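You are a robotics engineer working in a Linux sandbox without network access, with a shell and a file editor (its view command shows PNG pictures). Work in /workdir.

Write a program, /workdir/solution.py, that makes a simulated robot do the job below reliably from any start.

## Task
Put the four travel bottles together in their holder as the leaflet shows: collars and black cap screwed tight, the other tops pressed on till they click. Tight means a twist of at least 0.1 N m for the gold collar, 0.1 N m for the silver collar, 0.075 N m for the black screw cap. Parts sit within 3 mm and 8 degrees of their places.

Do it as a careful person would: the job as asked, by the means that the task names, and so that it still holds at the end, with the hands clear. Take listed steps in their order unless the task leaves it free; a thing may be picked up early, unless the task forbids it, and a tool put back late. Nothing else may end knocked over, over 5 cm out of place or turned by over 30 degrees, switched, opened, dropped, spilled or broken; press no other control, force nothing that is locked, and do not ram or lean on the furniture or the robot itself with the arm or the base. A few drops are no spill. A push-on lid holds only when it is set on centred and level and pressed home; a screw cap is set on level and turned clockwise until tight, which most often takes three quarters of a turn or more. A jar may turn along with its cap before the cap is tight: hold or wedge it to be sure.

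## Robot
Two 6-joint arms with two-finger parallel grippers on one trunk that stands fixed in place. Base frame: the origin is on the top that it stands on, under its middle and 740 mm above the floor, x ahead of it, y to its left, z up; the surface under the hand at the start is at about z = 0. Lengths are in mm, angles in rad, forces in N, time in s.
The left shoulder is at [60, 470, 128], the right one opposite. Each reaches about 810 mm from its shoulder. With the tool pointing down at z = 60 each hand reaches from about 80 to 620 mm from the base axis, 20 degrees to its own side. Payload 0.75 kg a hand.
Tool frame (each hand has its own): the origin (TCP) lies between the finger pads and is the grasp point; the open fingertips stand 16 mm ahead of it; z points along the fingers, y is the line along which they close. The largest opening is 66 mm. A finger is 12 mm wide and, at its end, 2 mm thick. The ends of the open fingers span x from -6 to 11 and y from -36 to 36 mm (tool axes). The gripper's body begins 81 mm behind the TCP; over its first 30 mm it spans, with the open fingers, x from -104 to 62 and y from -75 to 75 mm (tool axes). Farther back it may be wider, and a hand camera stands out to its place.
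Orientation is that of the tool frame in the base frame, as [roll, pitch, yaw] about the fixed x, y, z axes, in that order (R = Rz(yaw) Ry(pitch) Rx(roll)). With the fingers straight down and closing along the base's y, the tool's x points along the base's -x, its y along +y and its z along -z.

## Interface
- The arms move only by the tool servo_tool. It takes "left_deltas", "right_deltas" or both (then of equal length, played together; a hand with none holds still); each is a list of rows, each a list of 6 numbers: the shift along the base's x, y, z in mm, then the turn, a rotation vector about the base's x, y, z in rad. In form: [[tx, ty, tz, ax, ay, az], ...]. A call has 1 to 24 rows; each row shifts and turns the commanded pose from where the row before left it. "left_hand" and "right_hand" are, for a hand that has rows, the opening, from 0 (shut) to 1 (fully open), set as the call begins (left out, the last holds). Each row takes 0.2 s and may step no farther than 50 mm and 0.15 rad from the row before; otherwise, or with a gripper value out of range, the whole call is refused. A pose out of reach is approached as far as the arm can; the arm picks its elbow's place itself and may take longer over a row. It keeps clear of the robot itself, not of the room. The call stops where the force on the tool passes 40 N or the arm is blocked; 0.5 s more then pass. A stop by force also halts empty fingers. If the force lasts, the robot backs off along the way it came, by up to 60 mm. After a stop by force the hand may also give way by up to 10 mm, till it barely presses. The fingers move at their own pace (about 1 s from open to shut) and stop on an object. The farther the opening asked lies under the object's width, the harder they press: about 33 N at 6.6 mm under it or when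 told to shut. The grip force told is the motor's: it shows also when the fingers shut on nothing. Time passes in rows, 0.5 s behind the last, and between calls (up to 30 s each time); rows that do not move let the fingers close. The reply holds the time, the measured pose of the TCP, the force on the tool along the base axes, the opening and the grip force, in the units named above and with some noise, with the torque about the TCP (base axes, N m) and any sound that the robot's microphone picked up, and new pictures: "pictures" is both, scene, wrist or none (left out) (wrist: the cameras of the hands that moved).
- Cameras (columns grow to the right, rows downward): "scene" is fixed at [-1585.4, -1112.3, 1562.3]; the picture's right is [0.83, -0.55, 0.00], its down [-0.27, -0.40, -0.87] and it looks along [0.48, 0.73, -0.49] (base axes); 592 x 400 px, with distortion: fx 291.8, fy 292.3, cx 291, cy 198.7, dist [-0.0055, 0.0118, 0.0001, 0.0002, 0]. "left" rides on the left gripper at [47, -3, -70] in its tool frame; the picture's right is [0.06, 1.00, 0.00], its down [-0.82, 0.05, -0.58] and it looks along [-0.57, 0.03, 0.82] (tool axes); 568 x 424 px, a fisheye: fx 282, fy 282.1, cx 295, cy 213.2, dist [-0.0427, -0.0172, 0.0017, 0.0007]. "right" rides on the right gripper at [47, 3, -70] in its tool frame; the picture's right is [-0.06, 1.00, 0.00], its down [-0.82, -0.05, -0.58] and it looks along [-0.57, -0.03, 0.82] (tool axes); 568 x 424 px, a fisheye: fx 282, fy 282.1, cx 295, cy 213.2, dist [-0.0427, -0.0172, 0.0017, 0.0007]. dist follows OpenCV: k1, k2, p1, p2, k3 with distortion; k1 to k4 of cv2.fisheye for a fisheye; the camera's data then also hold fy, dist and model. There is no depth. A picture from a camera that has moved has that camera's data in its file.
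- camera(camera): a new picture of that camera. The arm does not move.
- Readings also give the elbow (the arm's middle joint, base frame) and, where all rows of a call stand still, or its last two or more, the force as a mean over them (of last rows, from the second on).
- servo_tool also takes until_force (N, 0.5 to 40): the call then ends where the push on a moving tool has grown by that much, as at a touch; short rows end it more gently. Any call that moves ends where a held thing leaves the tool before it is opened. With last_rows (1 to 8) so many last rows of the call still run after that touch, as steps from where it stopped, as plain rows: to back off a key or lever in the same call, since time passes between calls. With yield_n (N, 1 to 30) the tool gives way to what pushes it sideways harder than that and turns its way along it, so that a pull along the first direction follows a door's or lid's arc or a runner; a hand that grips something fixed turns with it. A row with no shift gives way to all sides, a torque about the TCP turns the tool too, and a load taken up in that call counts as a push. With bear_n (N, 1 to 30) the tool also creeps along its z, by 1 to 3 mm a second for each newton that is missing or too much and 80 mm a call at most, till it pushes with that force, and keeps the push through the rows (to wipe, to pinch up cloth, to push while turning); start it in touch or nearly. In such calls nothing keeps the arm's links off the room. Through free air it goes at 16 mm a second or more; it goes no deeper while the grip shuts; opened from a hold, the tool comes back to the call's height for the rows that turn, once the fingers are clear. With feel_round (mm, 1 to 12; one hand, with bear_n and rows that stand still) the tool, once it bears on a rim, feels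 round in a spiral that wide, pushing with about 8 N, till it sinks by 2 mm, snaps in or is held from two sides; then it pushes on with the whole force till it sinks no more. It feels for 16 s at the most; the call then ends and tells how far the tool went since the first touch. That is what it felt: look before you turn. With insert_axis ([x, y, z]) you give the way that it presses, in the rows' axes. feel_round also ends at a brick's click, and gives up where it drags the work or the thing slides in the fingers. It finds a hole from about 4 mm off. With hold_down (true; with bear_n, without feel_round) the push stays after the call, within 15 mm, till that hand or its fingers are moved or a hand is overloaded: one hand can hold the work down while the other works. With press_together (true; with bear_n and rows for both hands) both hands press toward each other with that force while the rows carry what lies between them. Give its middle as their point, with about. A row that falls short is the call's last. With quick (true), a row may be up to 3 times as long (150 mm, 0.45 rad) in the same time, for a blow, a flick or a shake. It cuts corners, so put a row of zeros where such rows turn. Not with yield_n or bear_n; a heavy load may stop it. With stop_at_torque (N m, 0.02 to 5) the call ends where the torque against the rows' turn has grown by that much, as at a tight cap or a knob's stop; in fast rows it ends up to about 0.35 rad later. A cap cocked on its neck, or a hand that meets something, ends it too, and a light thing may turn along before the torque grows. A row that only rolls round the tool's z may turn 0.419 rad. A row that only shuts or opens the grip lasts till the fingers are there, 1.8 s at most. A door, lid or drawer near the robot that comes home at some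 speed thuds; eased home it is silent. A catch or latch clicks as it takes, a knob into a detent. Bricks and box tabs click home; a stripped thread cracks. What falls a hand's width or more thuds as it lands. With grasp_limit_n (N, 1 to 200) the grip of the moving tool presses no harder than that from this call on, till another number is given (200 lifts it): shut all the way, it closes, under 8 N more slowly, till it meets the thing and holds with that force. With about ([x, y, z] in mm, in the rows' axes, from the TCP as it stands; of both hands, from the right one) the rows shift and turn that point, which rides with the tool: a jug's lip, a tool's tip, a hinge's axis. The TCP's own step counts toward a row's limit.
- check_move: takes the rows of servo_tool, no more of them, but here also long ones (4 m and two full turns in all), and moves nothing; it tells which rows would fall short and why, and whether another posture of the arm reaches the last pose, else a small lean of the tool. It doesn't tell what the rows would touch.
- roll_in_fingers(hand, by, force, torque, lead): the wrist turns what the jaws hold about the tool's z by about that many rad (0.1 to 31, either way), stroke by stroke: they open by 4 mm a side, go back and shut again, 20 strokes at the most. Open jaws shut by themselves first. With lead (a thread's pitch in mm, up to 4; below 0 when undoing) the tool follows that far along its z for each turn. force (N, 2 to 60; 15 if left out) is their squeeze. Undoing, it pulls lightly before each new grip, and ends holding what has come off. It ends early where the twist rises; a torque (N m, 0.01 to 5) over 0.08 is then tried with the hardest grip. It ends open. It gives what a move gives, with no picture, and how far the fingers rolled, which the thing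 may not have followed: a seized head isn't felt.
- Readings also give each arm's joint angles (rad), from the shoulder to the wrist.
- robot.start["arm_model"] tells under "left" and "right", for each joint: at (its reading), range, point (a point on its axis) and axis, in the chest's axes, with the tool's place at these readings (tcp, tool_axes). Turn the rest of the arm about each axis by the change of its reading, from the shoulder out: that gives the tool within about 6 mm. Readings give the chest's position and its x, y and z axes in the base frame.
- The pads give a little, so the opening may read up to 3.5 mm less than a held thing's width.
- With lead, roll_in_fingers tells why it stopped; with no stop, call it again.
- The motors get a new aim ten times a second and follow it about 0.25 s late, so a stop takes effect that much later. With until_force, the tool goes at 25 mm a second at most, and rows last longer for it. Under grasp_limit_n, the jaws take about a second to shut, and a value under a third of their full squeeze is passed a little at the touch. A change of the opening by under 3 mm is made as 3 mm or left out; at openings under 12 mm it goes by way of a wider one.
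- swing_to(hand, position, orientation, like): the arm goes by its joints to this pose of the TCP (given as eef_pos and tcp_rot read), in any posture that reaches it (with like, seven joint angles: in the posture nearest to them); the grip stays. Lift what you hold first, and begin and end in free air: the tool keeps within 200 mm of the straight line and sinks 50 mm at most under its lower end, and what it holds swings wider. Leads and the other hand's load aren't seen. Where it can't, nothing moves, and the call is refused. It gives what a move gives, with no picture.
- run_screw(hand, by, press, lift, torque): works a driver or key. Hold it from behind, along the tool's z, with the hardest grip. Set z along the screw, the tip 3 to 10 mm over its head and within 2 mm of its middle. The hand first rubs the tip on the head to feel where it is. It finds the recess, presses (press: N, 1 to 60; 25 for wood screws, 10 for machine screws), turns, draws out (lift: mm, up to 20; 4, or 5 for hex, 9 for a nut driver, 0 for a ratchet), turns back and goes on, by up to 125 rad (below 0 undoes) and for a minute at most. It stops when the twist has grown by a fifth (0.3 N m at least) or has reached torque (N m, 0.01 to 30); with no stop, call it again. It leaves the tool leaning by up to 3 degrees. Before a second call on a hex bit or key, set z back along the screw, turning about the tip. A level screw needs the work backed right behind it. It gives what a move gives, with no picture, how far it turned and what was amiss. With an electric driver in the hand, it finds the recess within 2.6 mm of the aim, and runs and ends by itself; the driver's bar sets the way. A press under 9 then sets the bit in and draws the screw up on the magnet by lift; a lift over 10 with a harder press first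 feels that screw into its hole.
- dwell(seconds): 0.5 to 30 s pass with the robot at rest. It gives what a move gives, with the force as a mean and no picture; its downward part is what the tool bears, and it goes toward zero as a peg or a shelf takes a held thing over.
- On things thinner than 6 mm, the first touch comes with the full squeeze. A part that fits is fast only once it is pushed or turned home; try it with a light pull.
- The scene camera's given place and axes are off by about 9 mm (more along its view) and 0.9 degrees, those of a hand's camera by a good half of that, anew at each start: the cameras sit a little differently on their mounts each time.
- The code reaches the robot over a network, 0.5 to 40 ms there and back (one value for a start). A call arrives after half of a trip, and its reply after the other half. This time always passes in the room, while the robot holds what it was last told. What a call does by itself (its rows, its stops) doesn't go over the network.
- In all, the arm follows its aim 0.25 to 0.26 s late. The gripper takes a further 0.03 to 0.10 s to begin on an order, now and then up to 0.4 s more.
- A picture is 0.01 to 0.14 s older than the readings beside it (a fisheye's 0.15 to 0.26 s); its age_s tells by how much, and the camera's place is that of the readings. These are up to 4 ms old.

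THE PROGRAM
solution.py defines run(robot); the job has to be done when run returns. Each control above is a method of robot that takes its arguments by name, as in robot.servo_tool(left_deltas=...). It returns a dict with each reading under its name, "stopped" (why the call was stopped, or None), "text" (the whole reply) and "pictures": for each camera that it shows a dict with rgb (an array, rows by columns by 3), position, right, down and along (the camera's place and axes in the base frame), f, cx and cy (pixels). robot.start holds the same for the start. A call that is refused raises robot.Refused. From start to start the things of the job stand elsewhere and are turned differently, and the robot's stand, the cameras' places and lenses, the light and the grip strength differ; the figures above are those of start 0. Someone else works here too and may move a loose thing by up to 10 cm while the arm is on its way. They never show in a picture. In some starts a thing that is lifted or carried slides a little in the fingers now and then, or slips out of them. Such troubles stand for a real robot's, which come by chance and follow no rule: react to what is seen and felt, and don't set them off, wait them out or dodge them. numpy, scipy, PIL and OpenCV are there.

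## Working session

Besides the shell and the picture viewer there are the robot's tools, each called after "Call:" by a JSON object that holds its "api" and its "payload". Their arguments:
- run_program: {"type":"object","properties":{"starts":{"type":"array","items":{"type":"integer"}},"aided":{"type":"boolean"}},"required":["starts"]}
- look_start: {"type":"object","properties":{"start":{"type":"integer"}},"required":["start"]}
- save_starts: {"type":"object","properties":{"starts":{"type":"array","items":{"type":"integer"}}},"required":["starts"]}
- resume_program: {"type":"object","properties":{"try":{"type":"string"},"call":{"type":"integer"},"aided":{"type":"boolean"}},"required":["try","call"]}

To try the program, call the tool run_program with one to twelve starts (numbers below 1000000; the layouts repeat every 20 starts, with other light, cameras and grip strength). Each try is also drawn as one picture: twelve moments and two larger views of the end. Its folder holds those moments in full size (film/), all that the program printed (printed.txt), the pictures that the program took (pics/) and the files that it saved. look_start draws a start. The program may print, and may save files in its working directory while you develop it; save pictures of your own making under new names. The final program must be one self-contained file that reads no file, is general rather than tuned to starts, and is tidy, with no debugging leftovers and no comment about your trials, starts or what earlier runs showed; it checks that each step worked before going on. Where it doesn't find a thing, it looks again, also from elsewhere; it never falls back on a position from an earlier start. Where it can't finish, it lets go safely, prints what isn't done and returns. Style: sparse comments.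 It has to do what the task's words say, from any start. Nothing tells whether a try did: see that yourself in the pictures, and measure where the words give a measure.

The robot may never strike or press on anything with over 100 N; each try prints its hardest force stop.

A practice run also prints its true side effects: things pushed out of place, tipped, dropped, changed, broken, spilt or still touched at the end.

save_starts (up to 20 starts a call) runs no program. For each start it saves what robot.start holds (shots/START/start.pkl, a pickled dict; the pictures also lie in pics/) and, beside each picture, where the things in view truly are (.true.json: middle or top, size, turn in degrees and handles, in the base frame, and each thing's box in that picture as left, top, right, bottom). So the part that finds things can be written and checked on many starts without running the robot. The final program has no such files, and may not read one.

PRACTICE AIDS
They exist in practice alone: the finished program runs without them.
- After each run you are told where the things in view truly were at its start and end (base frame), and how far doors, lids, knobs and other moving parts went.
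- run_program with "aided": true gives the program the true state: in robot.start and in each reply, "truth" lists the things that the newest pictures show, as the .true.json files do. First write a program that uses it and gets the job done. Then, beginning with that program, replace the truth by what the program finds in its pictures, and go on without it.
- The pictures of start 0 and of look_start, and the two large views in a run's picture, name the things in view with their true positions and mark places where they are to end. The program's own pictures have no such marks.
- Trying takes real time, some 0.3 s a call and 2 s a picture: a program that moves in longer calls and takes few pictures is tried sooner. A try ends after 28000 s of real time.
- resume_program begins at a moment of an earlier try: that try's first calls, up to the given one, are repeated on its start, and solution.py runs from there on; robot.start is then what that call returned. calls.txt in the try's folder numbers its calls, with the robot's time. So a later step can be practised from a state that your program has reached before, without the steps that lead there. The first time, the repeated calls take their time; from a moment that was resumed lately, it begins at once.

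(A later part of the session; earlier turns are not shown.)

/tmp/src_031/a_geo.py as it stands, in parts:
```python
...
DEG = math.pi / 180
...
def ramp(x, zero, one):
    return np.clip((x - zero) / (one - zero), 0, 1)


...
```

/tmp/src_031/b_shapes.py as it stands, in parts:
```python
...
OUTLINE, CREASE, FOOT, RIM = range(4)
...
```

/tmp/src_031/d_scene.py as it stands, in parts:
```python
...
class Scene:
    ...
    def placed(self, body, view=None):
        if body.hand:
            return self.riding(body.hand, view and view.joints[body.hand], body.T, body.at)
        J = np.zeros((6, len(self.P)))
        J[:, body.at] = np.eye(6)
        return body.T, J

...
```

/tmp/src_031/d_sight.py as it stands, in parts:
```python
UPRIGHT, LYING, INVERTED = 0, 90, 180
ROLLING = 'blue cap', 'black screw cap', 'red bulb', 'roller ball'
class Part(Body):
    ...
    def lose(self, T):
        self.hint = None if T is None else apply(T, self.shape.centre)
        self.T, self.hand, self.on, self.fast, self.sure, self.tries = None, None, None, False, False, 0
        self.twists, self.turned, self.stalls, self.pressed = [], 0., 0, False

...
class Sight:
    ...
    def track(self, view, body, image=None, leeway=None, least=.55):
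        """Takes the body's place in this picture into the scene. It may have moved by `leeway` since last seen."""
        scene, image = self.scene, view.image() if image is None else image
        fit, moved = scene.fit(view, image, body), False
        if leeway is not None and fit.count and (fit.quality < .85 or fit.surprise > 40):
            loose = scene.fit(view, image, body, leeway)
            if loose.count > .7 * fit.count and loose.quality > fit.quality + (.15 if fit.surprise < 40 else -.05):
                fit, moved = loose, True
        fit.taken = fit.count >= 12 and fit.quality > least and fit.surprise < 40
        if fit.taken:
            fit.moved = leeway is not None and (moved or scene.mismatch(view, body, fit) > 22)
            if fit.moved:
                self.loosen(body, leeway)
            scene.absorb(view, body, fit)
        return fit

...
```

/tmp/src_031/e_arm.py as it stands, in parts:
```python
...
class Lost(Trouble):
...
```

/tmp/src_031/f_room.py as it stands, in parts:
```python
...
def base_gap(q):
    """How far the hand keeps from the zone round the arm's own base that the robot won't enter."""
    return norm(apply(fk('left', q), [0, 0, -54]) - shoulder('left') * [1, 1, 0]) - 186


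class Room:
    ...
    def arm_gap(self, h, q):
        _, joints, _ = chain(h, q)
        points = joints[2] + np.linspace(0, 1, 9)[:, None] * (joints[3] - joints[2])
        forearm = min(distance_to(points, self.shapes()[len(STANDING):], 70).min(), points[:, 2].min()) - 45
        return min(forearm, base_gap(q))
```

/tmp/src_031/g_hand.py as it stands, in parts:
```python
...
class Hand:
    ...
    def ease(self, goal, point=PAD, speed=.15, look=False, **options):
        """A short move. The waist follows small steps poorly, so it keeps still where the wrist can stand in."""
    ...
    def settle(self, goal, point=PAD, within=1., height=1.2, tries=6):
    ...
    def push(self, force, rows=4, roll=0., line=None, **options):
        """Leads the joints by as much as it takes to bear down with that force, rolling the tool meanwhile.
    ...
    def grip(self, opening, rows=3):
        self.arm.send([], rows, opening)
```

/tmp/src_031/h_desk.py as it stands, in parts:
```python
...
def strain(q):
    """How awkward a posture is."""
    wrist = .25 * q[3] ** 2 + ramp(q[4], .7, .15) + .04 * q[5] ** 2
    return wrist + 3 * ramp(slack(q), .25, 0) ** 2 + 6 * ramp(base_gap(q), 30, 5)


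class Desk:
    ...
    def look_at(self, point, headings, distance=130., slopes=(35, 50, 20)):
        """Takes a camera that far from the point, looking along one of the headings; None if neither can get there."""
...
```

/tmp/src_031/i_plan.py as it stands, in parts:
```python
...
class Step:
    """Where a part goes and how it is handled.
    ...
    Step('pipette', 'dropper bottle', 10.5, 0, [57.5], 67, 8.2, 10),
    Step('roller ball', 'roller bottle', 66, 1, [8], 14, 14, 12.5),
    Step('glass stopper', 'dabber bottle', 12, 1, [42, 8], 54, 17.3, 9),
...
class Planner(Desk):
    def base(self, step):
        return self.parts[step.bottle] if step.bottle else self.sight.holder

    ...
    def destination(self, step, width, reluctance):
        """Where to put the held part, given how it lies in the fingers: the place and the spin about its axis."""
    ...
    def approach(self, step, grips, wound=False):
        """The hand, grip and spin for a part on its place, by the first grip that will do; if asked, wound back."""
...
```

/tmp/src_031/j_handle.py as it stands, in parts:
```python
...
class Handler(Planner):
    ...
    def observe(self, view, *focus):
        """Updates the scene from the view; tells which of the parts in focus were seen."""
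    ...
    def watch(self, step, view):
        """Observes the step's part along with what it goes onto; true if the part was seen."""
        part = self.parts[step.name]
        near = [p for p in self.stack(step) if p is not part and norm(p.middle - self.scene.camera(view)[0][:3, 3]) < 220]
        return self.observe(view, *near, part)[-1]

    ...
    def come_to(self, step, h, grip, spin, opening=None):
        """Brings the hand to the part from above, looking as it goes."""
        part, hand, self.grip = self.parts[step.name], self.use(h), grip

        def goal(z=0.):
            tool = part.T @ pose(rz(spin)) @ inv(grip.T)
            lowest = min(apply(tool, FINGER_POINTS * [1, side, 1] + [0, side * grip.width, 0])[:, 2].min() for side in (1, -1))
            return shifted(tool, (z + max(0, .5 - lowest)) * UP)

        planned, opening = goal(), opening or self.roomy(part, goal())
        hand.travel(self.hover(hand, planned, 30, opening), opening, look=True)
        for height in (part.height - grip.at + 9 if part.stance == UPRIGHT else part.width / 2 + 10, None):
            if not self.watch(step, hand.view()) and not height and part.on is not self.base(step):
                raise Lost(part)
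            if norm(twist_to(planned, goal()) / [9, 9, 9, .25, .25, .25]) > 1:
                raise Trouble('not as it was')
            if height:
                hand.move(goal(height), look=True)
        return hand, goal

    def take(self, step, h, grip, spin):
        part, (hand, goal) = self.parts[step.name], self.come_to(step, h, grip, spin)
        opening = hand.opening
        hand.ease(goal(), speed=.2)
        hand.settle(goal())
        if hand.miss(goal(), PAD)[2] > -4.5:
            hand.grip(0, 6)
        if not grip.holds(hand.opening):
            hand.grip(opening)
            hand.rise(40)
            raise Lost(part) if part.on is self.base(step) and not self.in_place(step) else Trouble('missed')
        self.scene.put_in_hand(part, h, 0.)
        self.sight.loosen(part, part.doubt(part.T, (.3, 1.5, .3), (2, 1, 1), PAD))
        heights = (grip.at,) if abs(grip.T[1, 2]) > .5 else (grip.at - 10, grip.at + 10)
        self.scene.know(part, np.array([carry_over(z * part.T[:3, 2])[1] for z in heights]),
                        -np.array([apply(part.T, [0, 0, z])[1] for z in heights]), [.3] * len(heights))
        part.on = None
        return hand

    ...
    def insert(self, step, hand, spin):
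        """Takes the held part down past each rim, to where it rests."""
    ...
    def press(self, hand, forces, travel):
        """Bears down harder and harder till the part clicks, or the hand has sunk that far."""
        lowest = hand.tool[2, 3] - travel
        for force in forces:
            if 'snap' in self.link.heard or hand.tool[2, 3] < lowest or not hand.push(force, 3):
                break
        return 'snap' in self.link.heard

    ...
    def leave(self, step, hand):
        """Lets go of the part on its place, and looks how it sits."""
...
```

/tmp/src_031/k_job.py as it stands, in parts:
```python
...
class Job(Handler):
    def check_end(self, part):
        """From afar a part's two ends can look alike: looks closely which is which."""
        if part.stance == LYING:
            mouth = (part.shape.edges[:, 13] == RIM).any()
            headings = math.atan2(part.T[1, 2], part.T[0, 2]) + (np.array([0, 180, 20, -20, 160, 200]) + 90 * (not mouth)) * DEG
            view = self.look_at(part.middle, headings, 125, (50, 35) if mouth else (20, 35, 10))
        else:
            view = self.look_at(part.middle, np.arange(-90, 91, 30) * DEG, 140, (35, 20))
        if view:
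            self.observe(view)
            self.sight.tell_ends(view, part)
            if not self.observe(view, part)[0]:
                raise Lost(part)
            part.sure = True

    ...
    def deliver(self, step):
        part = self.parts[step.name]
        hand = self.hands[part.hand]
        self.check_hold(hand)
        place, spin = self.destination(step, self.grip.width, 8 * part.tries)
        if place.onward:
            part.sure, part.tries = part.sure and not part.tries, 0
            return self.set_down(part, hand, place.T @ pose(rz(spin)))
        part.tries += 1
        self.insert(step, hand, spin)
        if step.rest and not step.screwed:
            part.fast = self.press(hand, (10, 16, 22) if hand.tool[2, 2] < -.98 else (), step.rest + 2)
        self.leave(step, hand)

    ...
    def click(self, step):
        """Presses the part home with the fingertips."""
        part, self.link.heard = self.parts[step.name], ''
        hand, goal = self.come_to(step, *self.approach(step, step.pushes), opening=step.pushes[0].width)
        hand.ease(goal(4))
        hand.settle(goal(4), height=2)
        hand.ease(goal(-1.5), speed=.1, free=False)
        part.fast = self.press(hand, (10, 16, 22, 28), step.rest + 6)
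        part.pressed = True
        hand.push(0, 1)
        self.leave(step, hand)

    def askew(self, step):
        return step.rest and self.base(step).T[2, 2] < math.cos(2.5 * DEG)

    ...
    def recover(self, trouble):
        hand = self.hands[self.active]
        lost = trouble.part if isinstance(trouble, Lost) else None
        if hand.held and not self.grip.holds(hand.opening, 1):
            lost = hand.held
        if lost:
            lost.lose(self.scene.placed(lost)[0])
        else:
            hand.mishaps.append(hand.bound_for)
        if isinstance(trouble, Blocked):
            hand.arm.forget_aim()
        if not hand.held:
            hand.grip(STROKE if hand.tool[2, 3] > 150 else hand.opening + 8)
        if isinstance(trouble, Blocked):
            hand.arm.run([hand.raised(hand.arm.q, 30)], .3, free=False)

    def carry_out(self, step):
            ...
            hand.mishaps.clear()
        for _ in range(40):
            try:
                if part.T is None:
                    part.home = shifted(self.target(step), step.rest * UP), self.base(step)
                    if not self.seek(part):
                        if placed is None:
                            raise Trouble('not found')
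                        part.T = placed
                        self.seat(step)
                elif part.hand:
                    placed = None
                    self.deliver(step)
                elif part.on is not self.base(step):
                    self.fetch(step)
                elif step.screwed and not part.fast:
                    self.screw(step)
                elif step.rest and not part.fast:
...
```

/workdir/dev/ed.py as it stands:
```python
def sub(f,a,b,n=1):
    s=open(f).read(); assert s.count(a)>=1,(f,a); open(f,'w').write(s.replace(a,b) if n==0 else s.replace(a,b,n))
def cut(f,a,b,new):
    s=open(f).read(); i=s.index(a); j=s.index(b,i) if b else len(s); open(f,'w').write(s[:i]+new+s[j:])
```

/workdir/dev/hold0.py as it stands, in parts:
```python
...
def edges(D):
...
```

```bash
cd /workdir && cat > /tmp/e.py <<'EOF'
import sys; sys.path.insert(0,'dev')
from ed import *
sub('src/f_room.py', "return min(forearm, base_gap(q))", "return min(forearm, base_gap(q) + 13)")
sub('src/h_desk.py', "6 * ramp(base_gap(q), 30, 5)", "10 * ramp(base_gap(q), 30, -10)")
sub('src/d_sight.py', """            if loose.count > .7 * fit.count and loose.quality > fit.quality + (.15 if fit.surprise < 40 else -.05):
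                fit, moved = loose, True
""", """            gain = loose.count * loose.quality / (fit.count * fit.quality + 1)
            if fit.surprise < 40:
                moved = loose.quality > fit.quality + .15 and gain > 1.15
            else:
                moved = loose.quality > fit.quality - .05 and loose.count > .7 * fit.count
            fit = loose if moved else fit
""")
sub('src/i_plan.py', "Step('roller ball', 'roller bottle', 66, 1, [8]", "Step('roller ball', 'roller bottle', 66, 2.5, [8]")
EOF
python /tmp/e.py; grep -n "moved\|\.score" src/*.py dev/*.py | grep -v "^dev/lib" | cut -c1-170; cat dev/harness.py 2>/dev/null | head -80; cat build.py
```

```text
src/d_scene.py:46:        moved = norm(q - self.seen_from[h])
src/d_scene.py:47:        return math.exp(-(moved + .03 * (moved > 0)) / .4)
src/d_sight.py:57:        """Takes the body's place in this picture into the scene. It may have moved by `leeway` since last seen."""
src/d_sight.py:59:        fit, moved = scene.fit(view, image, body), False
src/d_sight.py:64:                moved = loose.quality > fit.quality + .15 and gain > 1.15
src/d_sight.py:66:                moved = loose.quality > fit.quality - .05 and loose.count > .7 * fit.count
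src/d_sight.py:67:            fit = loose if moved else fit
src/d_sight.py:70:            fit.moved = leeway is not None and (moved or scene.mismatch(view, body, fit) > 22)
src/d_sight.py:71:            if fit.moved:
src/d_sight.py:77:        """The body may have moved, with all that is on it."""
src/d_sight.py:202:        part.score = score
src/e_arm.py:128:    def learn(self, moved, lead):
src/e_arm.py:129:        kept = math.exp(-norm(moved) / .5 - .03)
src/e_arm.py:134:        slid = (abs(moved) > 1.5 * TICK) & (moved * lead > 0)
src/e_arm.py:140:        sigma = np.hypot(JITTER, .3 * self.play * ramp(norm(moved), .03, .3))
src/j_handle.py:11:        """How far the part may have moved unnoticed: likely, and at most."""
dev/m_exp1.py:5:        tw = twist_to(T0, body.T); s.said.append('%s q%.2f n%d %s%s' % (body.name.split()[-1], f.quality, f.count, ('' if f.taken else 'MISS ') + ('MOVED 
dev/m_exp3.py:32:wrap(Job, 'seek', after=lambda d, r, p: log('  found', p.name, '%.2f' % p.score, est(d, p), tr(p.name)))
dev/m_fault.py:32:wrap(Job, 'seek', after=lambda d, r, p, *a: log('  found' if r else '  NOT found', p.name, '%.2f' % p.score, r and est(d, p), tr(p.name)))
dev/m_fault.py:38:    log('stock', d.sight.holder.T[:2, 3].round(), d.sight.leaflet.T is not None, ' '.join('%.0f' % (100 * p.score) for p in d.parts.values()))
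dev/m_job.py:32:wrap(Job, 'seek', after=lambda d, r, p, *a: log('  found' if r else '  NOT found', p.name, '%.2f' % p.score, r and est(d, p), tr(p.name)))
dev/m_job.py:38:    log('stock', d.sight.holder.T[:2, 3].round(), d.sight.leaflet.T is not None, ' '.join('%.0f' % (100 * p.score) for p in d.parts.values()))
import pickle as _pk, sys as _sys, time as _time, traceback as _tb
np.set_printoptions(precision=2, suppress=True, linewidth=220)
REC = None
class Rec:
    def __init__(s, robot):
        global REC; REC = s
        s._r = robot; s.touched = set(); s.start = robot.start; s.Refused = robot.Refused; s.f = open('calls.pkl', 'wb'); s.n = 0; s.truth = {}; s.last = robot.start; s.g = open('looks.pkl', 'wb'); s.ctl = open('ctl.txt', 'w', buffering=1)
        _pk.dump(('start', {}, robot.start), s.f)
        for t in robot.start.get('truth') or []: s.truth[t['name']] = t
    def __getattr__(s, name):
        def call(**k):
            r = getattr(s._r, name)(**k); s.n += 1
            _pk.dump((name, k, r), s.f); s.f.flush()
            for t in r.get('truth') or []:
                if t['name'] == 'perfume box': continue
                o = s.truth.get(t['name']); s.truth[t['name']] = t
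                if o and t['name'] not in s.touched and norm(np.array(o['centre']) - t['centre']) > 4: print('   MOVED', s.n, t['name'], o['centre'], t['centre'], o['yaw'], t['yaw'], t['tilt'])
            if 'time_s' in r: s.last = r
            if r.get('stopped'): print('   STOP', s.n, name, r['stopped'])
            for l in r.get('text', '').splitlines():
                if not l.startswith(('stop', 'time_s', 'left_', 'right_', 'chest', 'left joints', 'right joints', 'head pan')) and name != 'camera' and l.strip(): print('   TEXT', s.n, l[:300])
            return r
        return call
def log(*a): print(f'[{REC.n} {REC.last["time_s"]:.0f}s]', *a)
_follow = Arm.follow
def _f(s, path, free=True, **o):
    q0 = s.q; ok = _follow(s, path, free, **o)
    print(REC.n, s.h[0], len(path), int(free), 'mv', ((path[-1]-q0)*1e3).round().astype(int), 'err', ((s.q-path[-1])*1e3).round().astype(int), 'mm', twist_to(fk(s.h,path[-1]),fk(s.h,s.q))[:3].round(1), 'lead', (s.lead*1e3).round().astype(int), 'play', (s.play*1e3).round(1), file=REC.ctl)
    return ok
Arm.follow = _f
_view = Scene.view
def _v(s, h, p):
    v = _view(s, h, p); v.idx = REC.n; return v
Scene.view = _v
def note(scene, view, tag=''):
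    _pk.dump((view.idx, view.h, tag, scene.x.copy(), dict(scene.seen_from), [(b.T, b.hand) for b in scene.bodies]), REC.g); REC.g.flush()
def harness(main):
    def run(robot):
        out = _sys.stdout; _sys.stdout = open('out.txt', 'w', buffering=1); t = _time.process_time()
        try: main(Rec(robot))
        except Exception: _tb.print_exc(file=_sys.stdout); print(_tb.format_exc()[-600:], file=out)
        print('cpu', _time.process_time() - t); _sys.stdout = out
    return run
def tr(n):
    t = REC.truth.get(n); return t and '(%g %g z%g yaw%g tilt%g)' % (*t['centre'][:2], t['foot_top_z'][0], t['yaw'], t['tilt'])
def ft(hand):
    r = hand.link.reply; return 'F%s M%s op %.1f %.0fN' % (np.round(r.get(hand.h + '_mean force', r[hand.h + '_ft_force'])).astype(int), np.array(r[hand.h + '_moment']), hand.opening, r[hand.h + '_finger_force'])

_pih = Scene.put_in_hand
def _p(s, b, h, n): REC.touched.add(b.name); return _pih(s, b, h, n)
Scene.put_in_hand = _p
import sys, glob
src = '\n\n'.join(open(f).read() for f in sorted(glob.glob('/workdir/src/*.py')))
open('/workdir/dev/lib.py', 'w').write(src)
if len(sys.argv) > 1:
    src += '\n\n' + open('/workdir/dev/harness.py').read() + '\n\n' + open(sys.argv[1]).read()
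open('/workdir/solution.py', 'w').write(src)
```

```bash
cd /workdir && grep -n "spray head" runs/028_start87/out.txt | cut -c1-200 | head -40; grep -n -A3 "TROUBLE" runs/028_start87/out.txt | cut -c1-200 | head -70
```

```text
80:[468 777s] spray head take right -15 [396 -303 z0 tilt0] (392 -303 z0 yaw-63 tilt0)
86:[485 812s]     unseen ['spray pump', 'spray head'] ['(290 60 z20 yaw-92 tilt0)', '(292 61 z102 yaw136 tilt20)']
89:[486 817s] spray head click [294 59 z107 tilt1] (292 61 z102 yaw136 tilt20)
90:[488 826s]     unseen ['spray pump', 'spray head'] ['(290 60 z20 yaw-92 tilt0)', '(292 61 z102 yaw136 tilt20)']
91:[489 827s]     unseen ['spray pump', 'spray head'] ['(290 60 z20 yaw-92 tilt0)', '(292 61 z102 yaw136 tilt20)']
94:[496 836s]     unseen ['spray pump', 'spray head'] ['(290 60 z20 yaw-92 tilt0)', '(295 63 z96 yaw133 tilt54)']
95:[497 838s]     unseen ['spray pump', 'spray head'] ['(290 60 z20 yaw-92 tilt0)', '(295 63 z96 yaw133 tilt54)']
97:[532 959s]   NOT found spray head 0.49 False (295 63 z96 yaw133 tilt54)
98:[532 959s] spray head click [293 59 z105 tilt0] (295 63 z96 yaw133 tilt54)
99:[534 976s]     unseen ['spray pump', 'spray head'] ['(290 60 z20 yaw-92 tilt0)', '(295 63 z96 yaw133 tilt54)']
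100:[535 977s]     unseen ['spray pump', 'spray head'] ['(290 60 z20 yaw-92 tilt0)', '(295 63 z96 yaw133 tilt54)']
102:[544 988s]     unseen ['spray pump', 'spray head'] ['(290 60 z20 yaw-92 tilt0)', '(295 62 z96 yaw134 tilt54)']
103:[545 990s]     unseen ['spray pump', 'spray head'] ['(290 60 z20 yaw-92 tilt0)', '(295 62 z96 yaw134 tilt54)']
105:[578 1110s]   NOT found spray head 0.42 False (295 62 z96 yaw134 tilt54)
106:[578 1110s] spray head click [293 59 z105 tilt0] (295 62 z96 yaw134 tilt54)
107:[580 1126s]     unseen ['spray pump', 'spray head'] ['(290 60 z20 yaw-92 tilt0)', '(295 62 z96 yaw134 tilt54)']
108:[581 1128s]     unseen ['spray pump', 'spray head'] ['(290 60 z20 yaw-92 tilt0)', '(295 62 z96 yaw134 tilt54)']
110:[589 1138s]     unseen ['spray pump', 'spray head'] ['(290 60 z20 yaw-92 tilt0)', '(295 63 z96 yaw134 tilt54)']
111:[590 1140s]     unseen ['spray pump', 'spray head'] ['(290 60 z20 yaw-92 tilt0)', '(295 63 z96 yaw134 tilt54)']
113:[593 1148s]   found spray head 0.70 [413 -181 z-0 tilt0] (295 63 z96 yaw134 tilt54)
115:[628 1270s]   NOT found spray head 0.48 False (295 63 z96 yaw134 tilt54)
116:[628 1270s] spray head click [294 59 z105 tilt0] (295 63 z96 yaw134 tilt54)
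117:[630 1290s]     unseen ['spray pump', 'spray head'] ['(290 60 z20 yaw-92 tilt0)', '(295 63 z96 yaw134 tilt54)']
120:[639 1302s]     unseen ['spray pump', 'spray head'] ['(290 59 z20 yaw-92 tilt0)', '(294 62 z96 yaw135 tilt54)']
121:[640 1304s]     unseen ['spray pump', 'spray head'] ['(290 59 z20 yaw-92 tilt0)', '(294 62 z96 yaw135 tilt54)']
123:[674 1426s]   NOT found spray head 0.49 False (294 62 z96 yaw135 tilt54)
124:[674 1426s] spray head click [294 59 z105 tilt0] (294 62 z96 yaw135 tilt54)
125:[676 1448s]     unseen ['spray pump', 'spray head'] ['(290 59 z20 yaw-92 tilt0)', '(294 62 z96 yaw135 tilt54)']
126:[677 1450s]     unseen ['spray pump', 'spray head'] ['(290 59 z20 yaw-92 tilt0)', '(294 62 z96 yaw135 tilt54)']
128:[685 1460s]     unseen ['spray pump', 'spray head'] ['(290 59 z20 yaw-92 tilt0)', '(294 63 z97 yaw135 tilt54)']
129:[686 1462s]     unseen ['spray pump', 'spray head'] ['(290 59 z20 yaw-92 tilt0)', '(294 63 z97 yaw135 tilt54)']
131:[720 1579s]   NOT found spray head 0.00 False (294 63 z97 yaw135 tilt54)
132:[720 1579s] spray head click [294 59 z105 tilt0] (294 63 z97 yaw135 tilt54)
133:[722 1600s]     unseen ['spray pump', 'spray head'] ['(290 59 z20 yaw-92 tilt0)', '(294 63 z97 yaw135 tilt54)']
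136:[731 1612s]     unseen ['spray pump', 'spray head'] ['(290 59 z20 yaw-92 tilt0)', '(294 63 z97 yaw136 tilt54)']
137:[732 1614s]     unseen ['spray pump', 'spray head'] ['(290 59 z20 yaw-92 tilt0)', '(294 63 z97 yaw136 tilt54)']
139:[760 1708s]   NOT found spray head 0.00 False (294 63 z97 yaw136 tilt54)
140:[760 1708s] spray head click [294 58 z105 tilt0] (294 63 z97 yaw136 tilt54)
141:[761 1725s]     unseen ['spray pump', 'spray head'] ['(290 59 z20 yaw-92 tilt0)', '(294 63 z97 yaw136 tilt54)']
142:[762 1727s]     unseen ['spray pump', 'spray head'] ['(290 59 z20 yaw-92 tilt0)', '(294 63 z97 yaw136 tilt54)']
96:[497 838s] TROUBLE Lost('not where it was') F[  6 -12   2] M[0.1  0.06 0.01] op 66.1 0N
97-[532 959s]   NOT found spray head 0.49 False (295 63 z96 yaw133 tilt54)
98-[532 959s] spray head click [293 59 z105 tilt0] (295 63 z96 yaw133 tilt54)
99-[534 976s]     unseen ['spray pump', 'spray head'] ['(290 60 z20 yaw-92 tilt0)', '(295 63 z96 yaw133 tilt54)']
--
104:[545 990s] TROUBLE Lost('not where it was') F[  7 -11   2] M[ 0.03  0.05 -0.08] op 65.8 0N
105-[578 1110s]   NOT found spray head 0.42 False (295 62 z96 yaw134 tilt54)
106-[578 1110s] spray head click [293 59 z105 tilt0] (295 62 z96 yaw134 tilt54)
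107-[580 1126s]     unseen ['spray pump', 'spray head'] ['(290 60 z20 yaw-92 tilt0)', '(295 62 z96 yaw134 tilt54)']
--
112:[590 1140s] TROUBLE Lost('not where it was') F[  8 -12   2] M[ 0.12  0.09 -0.1 ] op 65.8 0N
113-[593 1148s]   found spray head 0.70 [413 -181 z-0 tilt0] (295 63 z96 yaw134 tilt54)
114:[593 1148s] TROUBLE Lost('no way to grip it') F[ 2 -3  4] M[ 0.11  0.03 -0.06] op 65.8 0N
115-[628 1270s]   NOT found spray head 0.48 False (295 63 z96 yaw134 tilt54)
116-[628 1270s] spray head click [294 59 z105 tilt0] (295 63 z96 yaw134 tilt54)
117-[630 1290s]     unseen ['spray pump', 'spray head'] ['(290 60 z20 yaw-92 tilt0)', '(295 63 z96 yaw134 tilt54)']
--
122:[640 1304s] TROUBLE Lost('not where it was') F[  7 -11   1] M[ 0.07  0.12 -0.02] op 66.1 0N
123-[674 1426s]   NOT found spray head 0.49 False (294 62 z96 yaw135 tilt54)
124-[674 1426s] spray head click [294 59 z105 tilt0] (294 62 z96 yaw135 tilt54)
125-[676 1448s]     unseen ['spray pump', 'spray head'] ['(290 59 z20 yaw-92 tilt0)', '(294 62 z96 yaw135 tilt54)']
--
130:[686 1462s] TROUBLE Lost('not where it was') F[  7 -11   3] M[0.1  0.1  0.05] op 65.8 0N
131-[720 1579s]   NOT found spray head 0.00 False (294 63 z97 yaw135 tilt54)
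132-[720 1579s] spray head click [294 59 z105 tilt0] (294 63 z97 yaw135 tilt54)
133-[722 1600s]     unseen ['spray pump', 'spray head'] ['(290 59 z20 yaw-92 tilt0)', '(294 63 z97 yaw135 tilt54)']
--
138:[732 1614s] TROUBLE Lost('not where it was') F[  7 -11   1] M[0.08 0.13 0.06] op 66.1 0N
139-[760 1708s]   NOT found spray head 0.00 False (294 63 z97 yaw136 tilt54)
140-[760 1708s] spray head click [294 58 z105 tilt0] (294 63 z97 yaw136 tilt54)
141-[761 1725s]     unseen ['spray pump', 'spray head'] ['(290 59 z20 yaw-92 tilt0)', '(294 63 z97 yaw136 tilt54)']
--
147:[771 1739s] TROUBLE Lost('not where it was') F[  6 -11   1] M[ 0.11 -0.05  0.1 ] op 65.5 0N
148-[803 1849s]   NOT found spray head 0.54 False (466 93 z9 yaw-55 tilt58)
149-[803 1849s] spray head click [294 58 z105 tilt0] (466 93 z9 yaw-55 tilt58)
150-[805 1867s]     unseen ['spray bottle', 'gold collar', 'spray pump', 'spray head'] ['(410 63 z0 yaw42 tilt90)', '(442 78 z-5 yaw115 tilt90)', '(427 70 z8 yaw-65 tilt90)', '(466 93 z9 yaw-55 tilt58
--
155:[812 1877s] TROUBLE Lost('not where it was') F[  8 -11   1] M[ 0.1   0.1  -0.07] op 66.1 0N
156-[813 1878s] FAILED spray head
157-Traceback (most recent call last):
158-  File "solution.py", line 2200, in co
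```

```bash
cd /workdir && for d in runs/028_*; do grep -A2 " click " $d/out.txt | grep -E "click|unseen" | cut -c1-110 | sed "s|^|$(basename $d) |" | grep -B1 unseen | grep -v start87; done | head -40; grep -h " click " runs/028_*/out.txt | awk '{print $3,$4}' | sort | uniq -c;  grep -h " tug " runs/028_*/out.txt | awk '{print $3,$4,$5,$6}' | sort | uniq -c
```

```text
028_start71 [459 771s] spray head click [288 108 z105 tilt1] (290 108 z103 yaw-62 tilt4)
028_start71 [462 782s]     unseen ['spray pump'] ['(290 109 z20 yaw118 tilt0)']
028_start71 [463 784s]     unseen ['spray pump'] ['(290 109 z20 yaw118 tilt0)']
028_start71 [488 834s] red bulb click [288 45 z83 tilt0] (290 45 z82 yaw152 tilt0)
028_start71 [491 845s]     unseen ['pipette'] ['(289 46 z18 yaw-53 tilt0)']
028_start71 [492 846s]     unseen ['pipette'] ['(289 46 z18 yaw-53 tilt0)']
028_start71 [526 903s] blue cap click [288 109 z76 tilt0] (289 109 z77 yaw180 tilt0)
028_start71 [529 914s]     unseen ['gold collar', 'spray head', 'spray pump', 'blue cap'] ['(289 110 z73 yaw-77 tilt0)', '
028_start71 [530 915s]     unseen ['gold collar', 'spray head', 'spray pump', 'blue cap'] ['(289 110 z73 yaw-77 tilt0)', '
028_start72 [458 761s] red bulb click [235 -54 z81 tilt1] (239 -55 z83 yaw-38 tilt0)
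028_start72 [459 765s]     unseen ['dropper bottle', 'pipette'] ['(240 -55 z8 yaw89 tilt0)', '(239 -55 z18 yaw-59 tilt0)']
028_start72 [460 767s]     unseen ['pipette'] ['(239 -55 z18 yaw-59 tilt0)']
028_start72 [505 861s] blue cap click [237 12 z77 tilt1] (240 11 z77 yaw39 tilt0)
028_start72 [506 866s]     unseen ['gold collar', 'spray head', 'spray pump', 'blue cap'] ['(240 10 z73 yaw-54 tilt0)', '(
028_start72 [507 868s]     unseen ['gold collar', 'spray head', 'spray pump', 'blue cap'] ['(240 10 z73 yaw-54 tilt0)', '(
028_start74 [448 736s] spray head click [286 61 z104 tilt0] (290 59 z105 yaw-76 tilt1)
028_start74 [451 747s]     unseen ['spray pump'] ['(290 59 z20 yaw-84 tilt0)']
028_start74 [452 748s]     unseen ['spray pump'] ['(290 59 z20 yaw-84 tilt0)']
028_start74 [477 796s] red bulb click [285 -4 z82 tilt0] (289 -5 z82 yaw-166 tilt0)
028_start74 [478 801s]     unseen ['silver collar', 'pipette'] ['(290 -5 z67 yaw-19 tilt0)', '(290 -5 z18 yaw-75 tilt0)']
028_start74 [479 803s]     unseen ['silver collar', 'pipette'] ['(290 -5 z67 yaw-19 tilt0)', '(290 -5 z18 yaw-75 tilt0)']
028_start74 [662 1109s] blue cap click [285 62 z77 tilt0] (290 60 z77 yaw152 tilt0)
028_start74 [663 1114s]     unseen ['gold collar', 'spray head', 'spray pump', 'blue cap'] ['(290 60 z73 yaw139 tilt0)', '
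028_start74 [664 1116s]     unseen ['gold collar', 'spray head', 'spray pump', 'blue cap'] ['(290 60 z73 yaw139 tilt0)', '
028_start77 [471 794s] spray head click [237 156 z105 tilt0] (241 161 z104 yaw22 tilt1)
028_start77 [472 797s]     unseen ['spray pump'] ['(241 161 z20 yaw134 tilt0)']
028_start77 [473 798s]     unseen ['spray pump'] ['(241 161 z20 yaw134 tilt0)']
028_start77 [498 842s] red bulb click [235 90 z82 tilt1] (240 95 z83 yaw15 tilt0)
028_start77 [499 846s]     unseen ['pipette'] ['(240 95 z18 yaw-76 tilt0)']
028_start77 [500 847s]     unseen ['pipette'] ['(240 95 z18 yaw-76 tilt0)']
028_start77 [542 941s] blue cap click [237 156 z76 tilt1] (241 160 z77 yaw165 tilt0)
028_start77 [545 951s]     unseen ['gold collar', 'spray head', 'spray pump'] ['(240 160 z73 yaw-142 tilt0)', '(241 161 z9
028_start77 [546 952s]     unseen ['gold collar', 'spray head', 'spray pump', 'blue cap'] ['(240 160 z73 yaw-142 tilt0)', 
028_start80 [484 829s] red bulb click [290 -50 z82 tilt0] (290 -54 z82 yaw152 tilt0)
028_start80 [485 834s]     unseen ['pipette'] ['(290 -54 z18 yaw-76 tilt0)']
028_start80 [486 836s]     unseen ['pipette'] ['(290 -54 z18 yaw-76 tilt0)']
028_start80 [517 890s] blue cap click [289 15 z77 tilt0] (290 10 z77 yaw-51 tilt0)
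028_start80 [518 895s]     unseen ['gold collar', 'spray head', 'spray pump', 'blue cap'] ['(290 10 z73 yaw-139 tilt0)', '
028_start80 [519 897s]     unseen ['gold collar', 'spray head', 'spray pump', 'blue cap'] ['(290 10 z73 yaw-139 tilt0)', '
028_start82 [459 772s] spray head click [237 107 z104 tilt0] (240 110 z103 yaw42 tilt2)
     10 blue cap
     10 red bulb
     11 roller ball
     16 spray head
```

```bash
cd /workdir && cat > /tmp/e.py <<'EOF'
import sys; sys.path.insert(0,'dev')
from ed import *
f='src/j_handle.py'
sub(f, '''        """Brings the hand to the part from above, looking as it goes."""''', '''        """Brings the hand over the part, looking as it goes. Gives the hand, its goal, and whether the part showed."""''')
sub(f, """            if not self.watch(step, hand.view()) and not height and part.on is not self.base(step):
                raise Lost(part)
""", """            seen = self.watch(step, hand.view())
            if not seen and not height and part.on is not self.base(step):
                raise Lost(part)
""")
sub(f, "        return hand, goal\n", "        return hand, goal, seen\n")
sub(f, "part, (hand, goal) = self.parts[step.name], self.come_to(step, h, grip, spin)", "part, (hand, goal, _) = self.parts[step.name], self.come_to(step, h, grip, spin)")
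f='src/k_job.py'
cut(f, "        if part.stance == LYING:\n            mouth", "        if view:\n            self.observe(view)\n            self.sight.tell", """        headings, slopes, distance = np.arange(-90, 91, 30) * DEG, (35, 20), 140
        if part.stance == LYING:
            mouth = (part.shape.edges[:, 13] == RIM).any()
            headings = (np.array([0, 180, 20, -20, 160, 200]) + 90 * (not mouth)) * DEG + math.atan2(*part.T[1::-1, 2])
            slopes, distance = (50, 35) if mouth else (20, 35, 10), 125
        view = self.look_at(part.middle, headings, distance, slopes) or self.look_at(part.middle, headings, 175, slopes)
""")
sub(f, "        place, spin = self.destination(step, self.grip.width, 8 * part.tries)\n", """        unsure = part.name in ROLLING and not part.sure
        place, spin = self.destination(step, self.grip.width, 8 * (part.tries + unsure))
""")
cut(f, '''        """Presses the part home with the fingertips."""''', "    def askew", '''        """Presses the part home with the fingertips, unless it is narrow and isn't seen to stand there."""
        part, self.link.heard = self.parts[step.name], ''
        hand, goal, seen = self.come_to(step, *self.approach(step, step.pushes), opening=step.pushes[0].width)
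        part.pressed = True
        if seen or part.width > 25:
            hand.ease(goal(4))
            hand.settle(goal(4), height=2)
            hand.ease(goal(-1.5), speed=.1, free=False)
            part.fast = self.press(hand, (10, 16, 22, 28), step.rest + 6)
            hand.push(0, 1)
            self.leave(step, hand)

''')
sub(f, """            lost.lose(self.scene.placed(lost)[0])
        else:
            hand.mishaps.append(hand.bound_for)
""", """            lost.lose(self.scene.placed(lost)[0])
        hand.mishaps.append(hand.bound_for)
""")
sub(f, """                        part.T = placed
""", """                        part.T, part.pressed = placed, True
""")
EOF
python /tmp/e.py; grep -n "sure" src/*.py; cat src/c_view.py
```

```text
src/d_sight.py:18:        self.T, self.hand, self.on, self.fast, self.sure, self.tries = None, None, None, False, False, 0
src/k_job.py:17:            part.sure = True
src/k_job.py:80:        if part.name in ROLLING and not part.sure:
src/k_job.py:89:        unsure = part.name in ROLLING and not part.sure
src/k_job.py:90:        place, spin = self.destination(step, self.grip.width, 8 * (part.tries + unsure))
src/k_job.py:92:            part.sure, part.tries = part.sure and not part.tries, 0
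# ---------------------------------------------------------------- pictures

class Lens:
    def __init__(self, picture):
        self.f = np.array([picture['f'], picture['fy']], np.float32)
        self.c = np.array([picture['cx'], picture['cy']], np.float32)
        self.k = [float(k) for k in picture['dist']]
        self.size = np.array(picture['rgb'].shape[1::-1])

    def bend(self, angle):
        t2, k = np.minimum(angle, 1.2) ** 2, self.k
        return angle * (1 + t2 * (k[0] + t2 * (k[1] + t2 * (k[2] + t2 * k[3]))))

    def project(self, P):
        r = np.hypot(P[..., 0], P[..., 1]) + 1e-9
        return P[..., :2] * (self.bend(np.arctan2(r, P[..., 2])) / r)[..., None] * self.f + self.c

    def rays(self, step):
        flat = (np.dstack(np.meshgrid(*[np.arange(0, n + step, step) for n in self.size])) - self.c) / self.f
        angles = np.linspace(0, 1.6, 300)
        angle = np.interp(norm(flat), self.bend(angles), angles)[..., None]
        return np.dstack([unit(flat) * np.sin(angle), np.cos(angle)])

    def shows(self, uv, margin=4):
        return ((uv > margin) & (uv < self.size - 1 - margin)).all(-1) & (norm(uv - self.c) < .96 * self.f[0] - margin)


def sample(image, uv, how=cv2.INTER_LINEAR):
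    uv = uv.astype(np.float32)
    return cv2.remap(image, uv[..., 0], uv[..., 1], how)


def likeness(hsv, look):
    """0 to 1: how well colours suit a look (a row of LOOK_TABLE, or one row for each row of colours)."""
    hue, spread, s_low, s_high, v_low, v_high = np.asarray(look, np.float32).T[..., None]
    h, s, v = hsv[..., 0], hsv[..., 1], hsv[..., 2]
    off = abs((h + 25 * (s - .3) * (hue == LOOKS['gold'][0]) - hue + 180) % 360 - 180)
    worst = np.minimum.reduce([(spread - off) / 6, (s - s_low) / .12, (s_high - s) / .12,
                               (v - v_low) / .12, (v_high - v) / .12])
    return np.clip(worst + .5, 0, 1)


def to_hsv(colours):
    return cv2.cvtColor(np.maximum(colours, 0).astype(np.float32), cv2.COLOR_RGB2HSV)


class View:
    """A hand camera's picture with the readings of its moment."""

    def __init__(self, picture, h, joints, openings):
        self.rgb, self.lens, self.h, self.joints, self.openings = picture['rgb'], Lens(picture), h, joints, openings
        self.grey = np.full(3, 160, np.float32)

    def balance(self, camera, fallback):
        x, y = np.meshgrid(np.arange(90., 480, 8), np.arange(-500., 500, 8))
        P = apply(inv(camera), np.dstack([x, y, 0 * x]))
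        uv = self.lens.project(P)
        colours, seen = sample(self.rgb, uv).astype(np.float32), self.lens.shows(uv, 30)
        level = colours.max(2)
        seen &= (level > 85) & (colours.min(2) > .8 * level)
        if seen.sum() < 40:
            self.grey = fallback
            return
        colours, weight = colours[seen], norm(P[seen]) ** -3
        order = np.argsort(colours.sum(1))
        middle = colours[order[np.searchsorted(np.cumsum(weight[order]), weight.sum() / 2)]].sum()
        self.grey = np.median(colours[abs(colours.sum(1) / middle - 1) < .08], 0)

    def image(self):
        return cv2.GaussianBlur(self.rgb.astype(np.float32), (0, 0), .6) / self.grey


def crossings(shape, T, points, margin):
    """For sight lines to `points` (camera frame): the share of the way at which each enters the shape."""
    eye, rays = -T[:3, 3] @ T[:3, :3], points @ T[:3, :3]
    entry, directions = np.full(len(points), np.inf), unit(rays)
    for solid in shape.solids:
        to_centre = solid.centre - eye
        near = np.nonzero(to_centre @ to_centre - (directions @ to_centre) ** 2 < (solid.radius + 2 * margin) ** 2)[0]
        if len(near):
            rate = rays[near] @ solid.planes[:, :3].T + 1e-12
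            t = (margin - solid.planes[:, :3] @ eye - solid.planes[:, 3]) / rate
            first, last = np.where(rate < 0, t, -np.inf).max(1), np.where(rate > 0, t, np.inf).min(1)
            entry[near] = np.minimum(entry[near], np.where((first < last) & (first > 0), first, np.inf))
    return entry


def outline(lens, shape, T, others, held=False):
    """The shape's visible edge points: pixel, normal in the picture, its rate with the pose, row in shape.edges.

    Of a held part, edges against the dark fingers are left out.
    """
    E = shape.edges
    toward = unit(-T[:3, 3] @ T[:3, :3] - E[:, :3])
    f1, f2, kind = (E[:, 6:9] * toward).sum(1), (E[:, 9:12] * toward).sum(1), E[:, 13]
    inner = np.where(kind == RIM, f1 > .25, (kind == CREASE) & (f1 > .1) & (f2 > 0))
    broad = np.maximum(f1, f2) > np.where(kind == FOOT, .35, 0)
    rows = np.nonzero(inner | (kind != RIM) & (f1 * f2 < 0) & broad)[0]
    P = apply(T, E[rows, :3])
    across = cross(E[rows, 3:6], toward[rows])
    pixels = E[rows, 12] * norm(across) * lens.f[0] / norm(P) * lens.shows(lens.project(P))
    tally = np.cumsum(pixels) // max(1.5, pixels.sum() / 260)
    keep = np.diff(tally, prepend=0) > 0
    rows, P, across = rows[keep], P[keep], unit(across[keep])
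    E, inner = E[rows], inner[rows]
    outward = E[:, 9:12] + E[:, 6:9] * np.where(E[:, 13] == RIM, 0, np.where(inner, -1, 1))[:, None]
    across = (across * np.sign((across * outward).sum(1))[:, None]) @ T[:3, :3].T
    keep = crossings(shape, T, P + .3 * across * ~inner[:, None], 0) > np.where(inner, 1 - 4 / norm(P), 9)
    for other, place in others:
        keep &= crossings(other, place, P, .8) > (1.5 if held and other in FINGERS.values() else 1 - 1.5 / norm(P))
    P, across, rows = P[keep], across[keep], rows[keep]
    uv = lens.project(P)
    along = unit(lens.project(P + .1 * E[keep, 3:6] @ T[:3, :3].T) - uv)
    normal = along[:, ::-1] * [1, -1]
    scale = ((lens.project(P + .1 * across) - uv) * normal).sum(1) * 10
    rate = across * abs(scale)[:, None]
    return uv, normal * np.sign(scale)[:, None], np.c_[rate, cross(P - T[:3, 3], rate)], rows, inner[keep]


def probe(image, uv, normal, looks, inner, reach):
    """The likeliest edges along each normal: offsets and weights, and how well the colour inside suits."""
    steps = np.arange(-reach - 2, reach + 2.1, .5)
    line = sample(image, uv[:, None] + steps[:, None] * normal[:, None], cv2.INTER_CUBIC)
    hsv = to_hsv(line)
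    like = likeness(hsv, LOOK_TABLE[looks])
    slope = norm(line[:, 5:-3] - line[:, 3:-5])
    ratio = (hsv[:, :-8, 2] + .02) / (hsv[:, 8:, 2] + .02)
    names = np.array(LOOK_NAMES)[looks][:, None]
    differs = np.maximum((1 - like[:, 8:]) * (names != 'black'), np.select(
        [names == 'black', inner[:, None] | (names == 'wood'), names == 'silver', names == 'white'],
        [ramp(ratio, .85, .62), ramp(ratio, 1.04, 1.14), .8 + 0 * ratio, ramp(ratio, .6, 1.15)], 0))
    like = np.maximum(like, (names == 'gold') * ramp(hsv[..., 2], 1.2, 1.35))
    weight = like[:, :-8] * differs * slope / (slope + .06) * ramp(slope, .015, .04)
    weight *= .4 + .6 * slope / (slope.max(1, keepdims=True) + 1e-6)
    weight[:, 1:-1] *= (slope[:, 1:-1] >= slope[:, :-2]) & (slope[:, 1:-1] > slope[:, 2:])
    i, j = np.arange(len(uv))[:, None], np.argsort(-weight[:, 1:-1], axis=1)[:, :4] + 1
    before, peak, after = slope[i, j - 1], slope[i, j], slope[i, j + 1]
    offset = steps[j + 4] + np.clip(.25 * (before - after) / np.minimum(before - 2 * peak + after, -1e-6), -.5, .5)
    return offset, weight[i, j], like[:, len(steps) // 2 - 4]


def likeliest(offset, weight, J, S):
    """The pose step with most edges behind it, out of a grid along the least known directions; and the grid's pitch."""
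    values, vectors = np.linalg.eigh(S)
    root = vectors * np.sqrt(np.maximum(values, 0))
    _, sizes, directions = np.linalg.svd(J @ root / len(J) ** .5, full_matrices=False)
    axes = [np.linspace(-3, 3, n) if n > 1 else [0] for n in np.minimum(2 * (2 * sizes[:3]).astype(int) + 1, (19, 15, 7))]
    grid = np.stack(np.meshgrid(*axes), -1).reshape(-1, 3)
    steps, few = grid @ directions[:3] @ root.T, slice(None, None, 1 + len(J) // 70)
    pitch = max(1., sizes[0] / 4, sizes[1] / 3, sizes[2] / 1.5, sizes[3])
    miss = (offset[few] - (steps @ J[few].T)[..., None]) / pitch
    support = (np.sqrt(weight[few]) / (1 + miss ** 2 / 2) ** 2).max(2).mean(1)
    return steps[np.argmax(support - .006 * (grid ** 2).sum(1))], pitch


class Fit:
    """A shape's pose in the camera frame, drawn onto the edges in the picture from a guess with covariance S.

    Besides the pose it allows for blur that widens the outline, and for a small shift and stretch of the picture.
    """

    def __init__(self, lens, image, shape, guess, S, others, held=False):
        self.quality, self.count, self.surprise, self.T = 0., 0, 0., guess
        prior = np.diag(np.r_[np.zeros(6), .35, .25, .25, .002] ** 2)
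        prior[:6, :6] = S
        z, blur = np.zeros(10), None
        for _ in range(6):
            self.T, at = nudged(guess, z), np.r_[z[:6], np.zeros(4)]
            uv, normal, J, rows, inner = outline(lens, shape, self.T, others, held)
            if len(uv) < 12:
                return
            first = blur is None
            if first:
                blur = float(np.clip(np.sqrt(np.percentile((J @ S * J).sum(1), 90)), 1.6, 12))
            slop = np.hypot(.45, shape.edges[rows, 15] * norm(J[:, :3]))
            J = np.c_[J, ~inner, normal, ((uv - lens.c) * normal).sum(1)]
            looks = shape.edges[rows, 14].astype(int)
            if held:
                looks[looks == LOOK_NAMES.index('white')] = LOOK_NAMES.index('silver')
            offset, weight, inside = probe(image, uv, normal, looks, inner, math.ceil(2.5 * blur + 2))
            if first:
                z[:6], pitch = likeliest(offset, weight, J[:, :6], S)
                blur = min(blur, 1.6 * pitch)
            for sigma in np.hypot(np.outer([1, .8, .6, .45], blur), slop):
                miss = (offset - (J @ (z - at))[:, None]) / sigma[:, None]
                w = weight / (1 + miss ** 2 / 6) ** 3.5
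                total = w.sum(1)
                target = (w * offset).sum(1) / (total + 1e-9)
                trust = total / (total + .1) * min(1, 100 / len(uv)) / sigma ** 2
                A, b = (J.T * trust) @ J, J.T @ (trust * target)
                z = prior @ np.linalg.solve(np.eye(10) + A @ prior, b + A @ at)
            if blur <= .8 and abs(J[:, :6] @ (z - at)[:6]).max() < .7:
                break
            blur = max(.8, .45 * blur)
        gain = A[:6, 6:] @ np.linalg.inv(A[6:, 6:] + np.linalg.inv(prior[6:, 6:]))
        self.information, self.pull = A[:6, :6] - gain @ A[6:, :6], b[:6] - gain @ b[6:]
        miss = (offset - (J @ (z - at))[:, None]) / np.hypot(slop, .9)[:, None]
        self.found, self.count = (ramp(weight, .03, .2) * np.exp(-.5 * miss ** 2)).max(1), len(uv)
        self.quality, self.filled = self.found.mean(), inside.mean()
        self.surprise = float(z[:6] @ np.linalg.solve(S + 1e-8 * np.eye(6), z[:6]))
        self.uv, self.normal, self.offset, self.rows = uv, normal, target, rows
```

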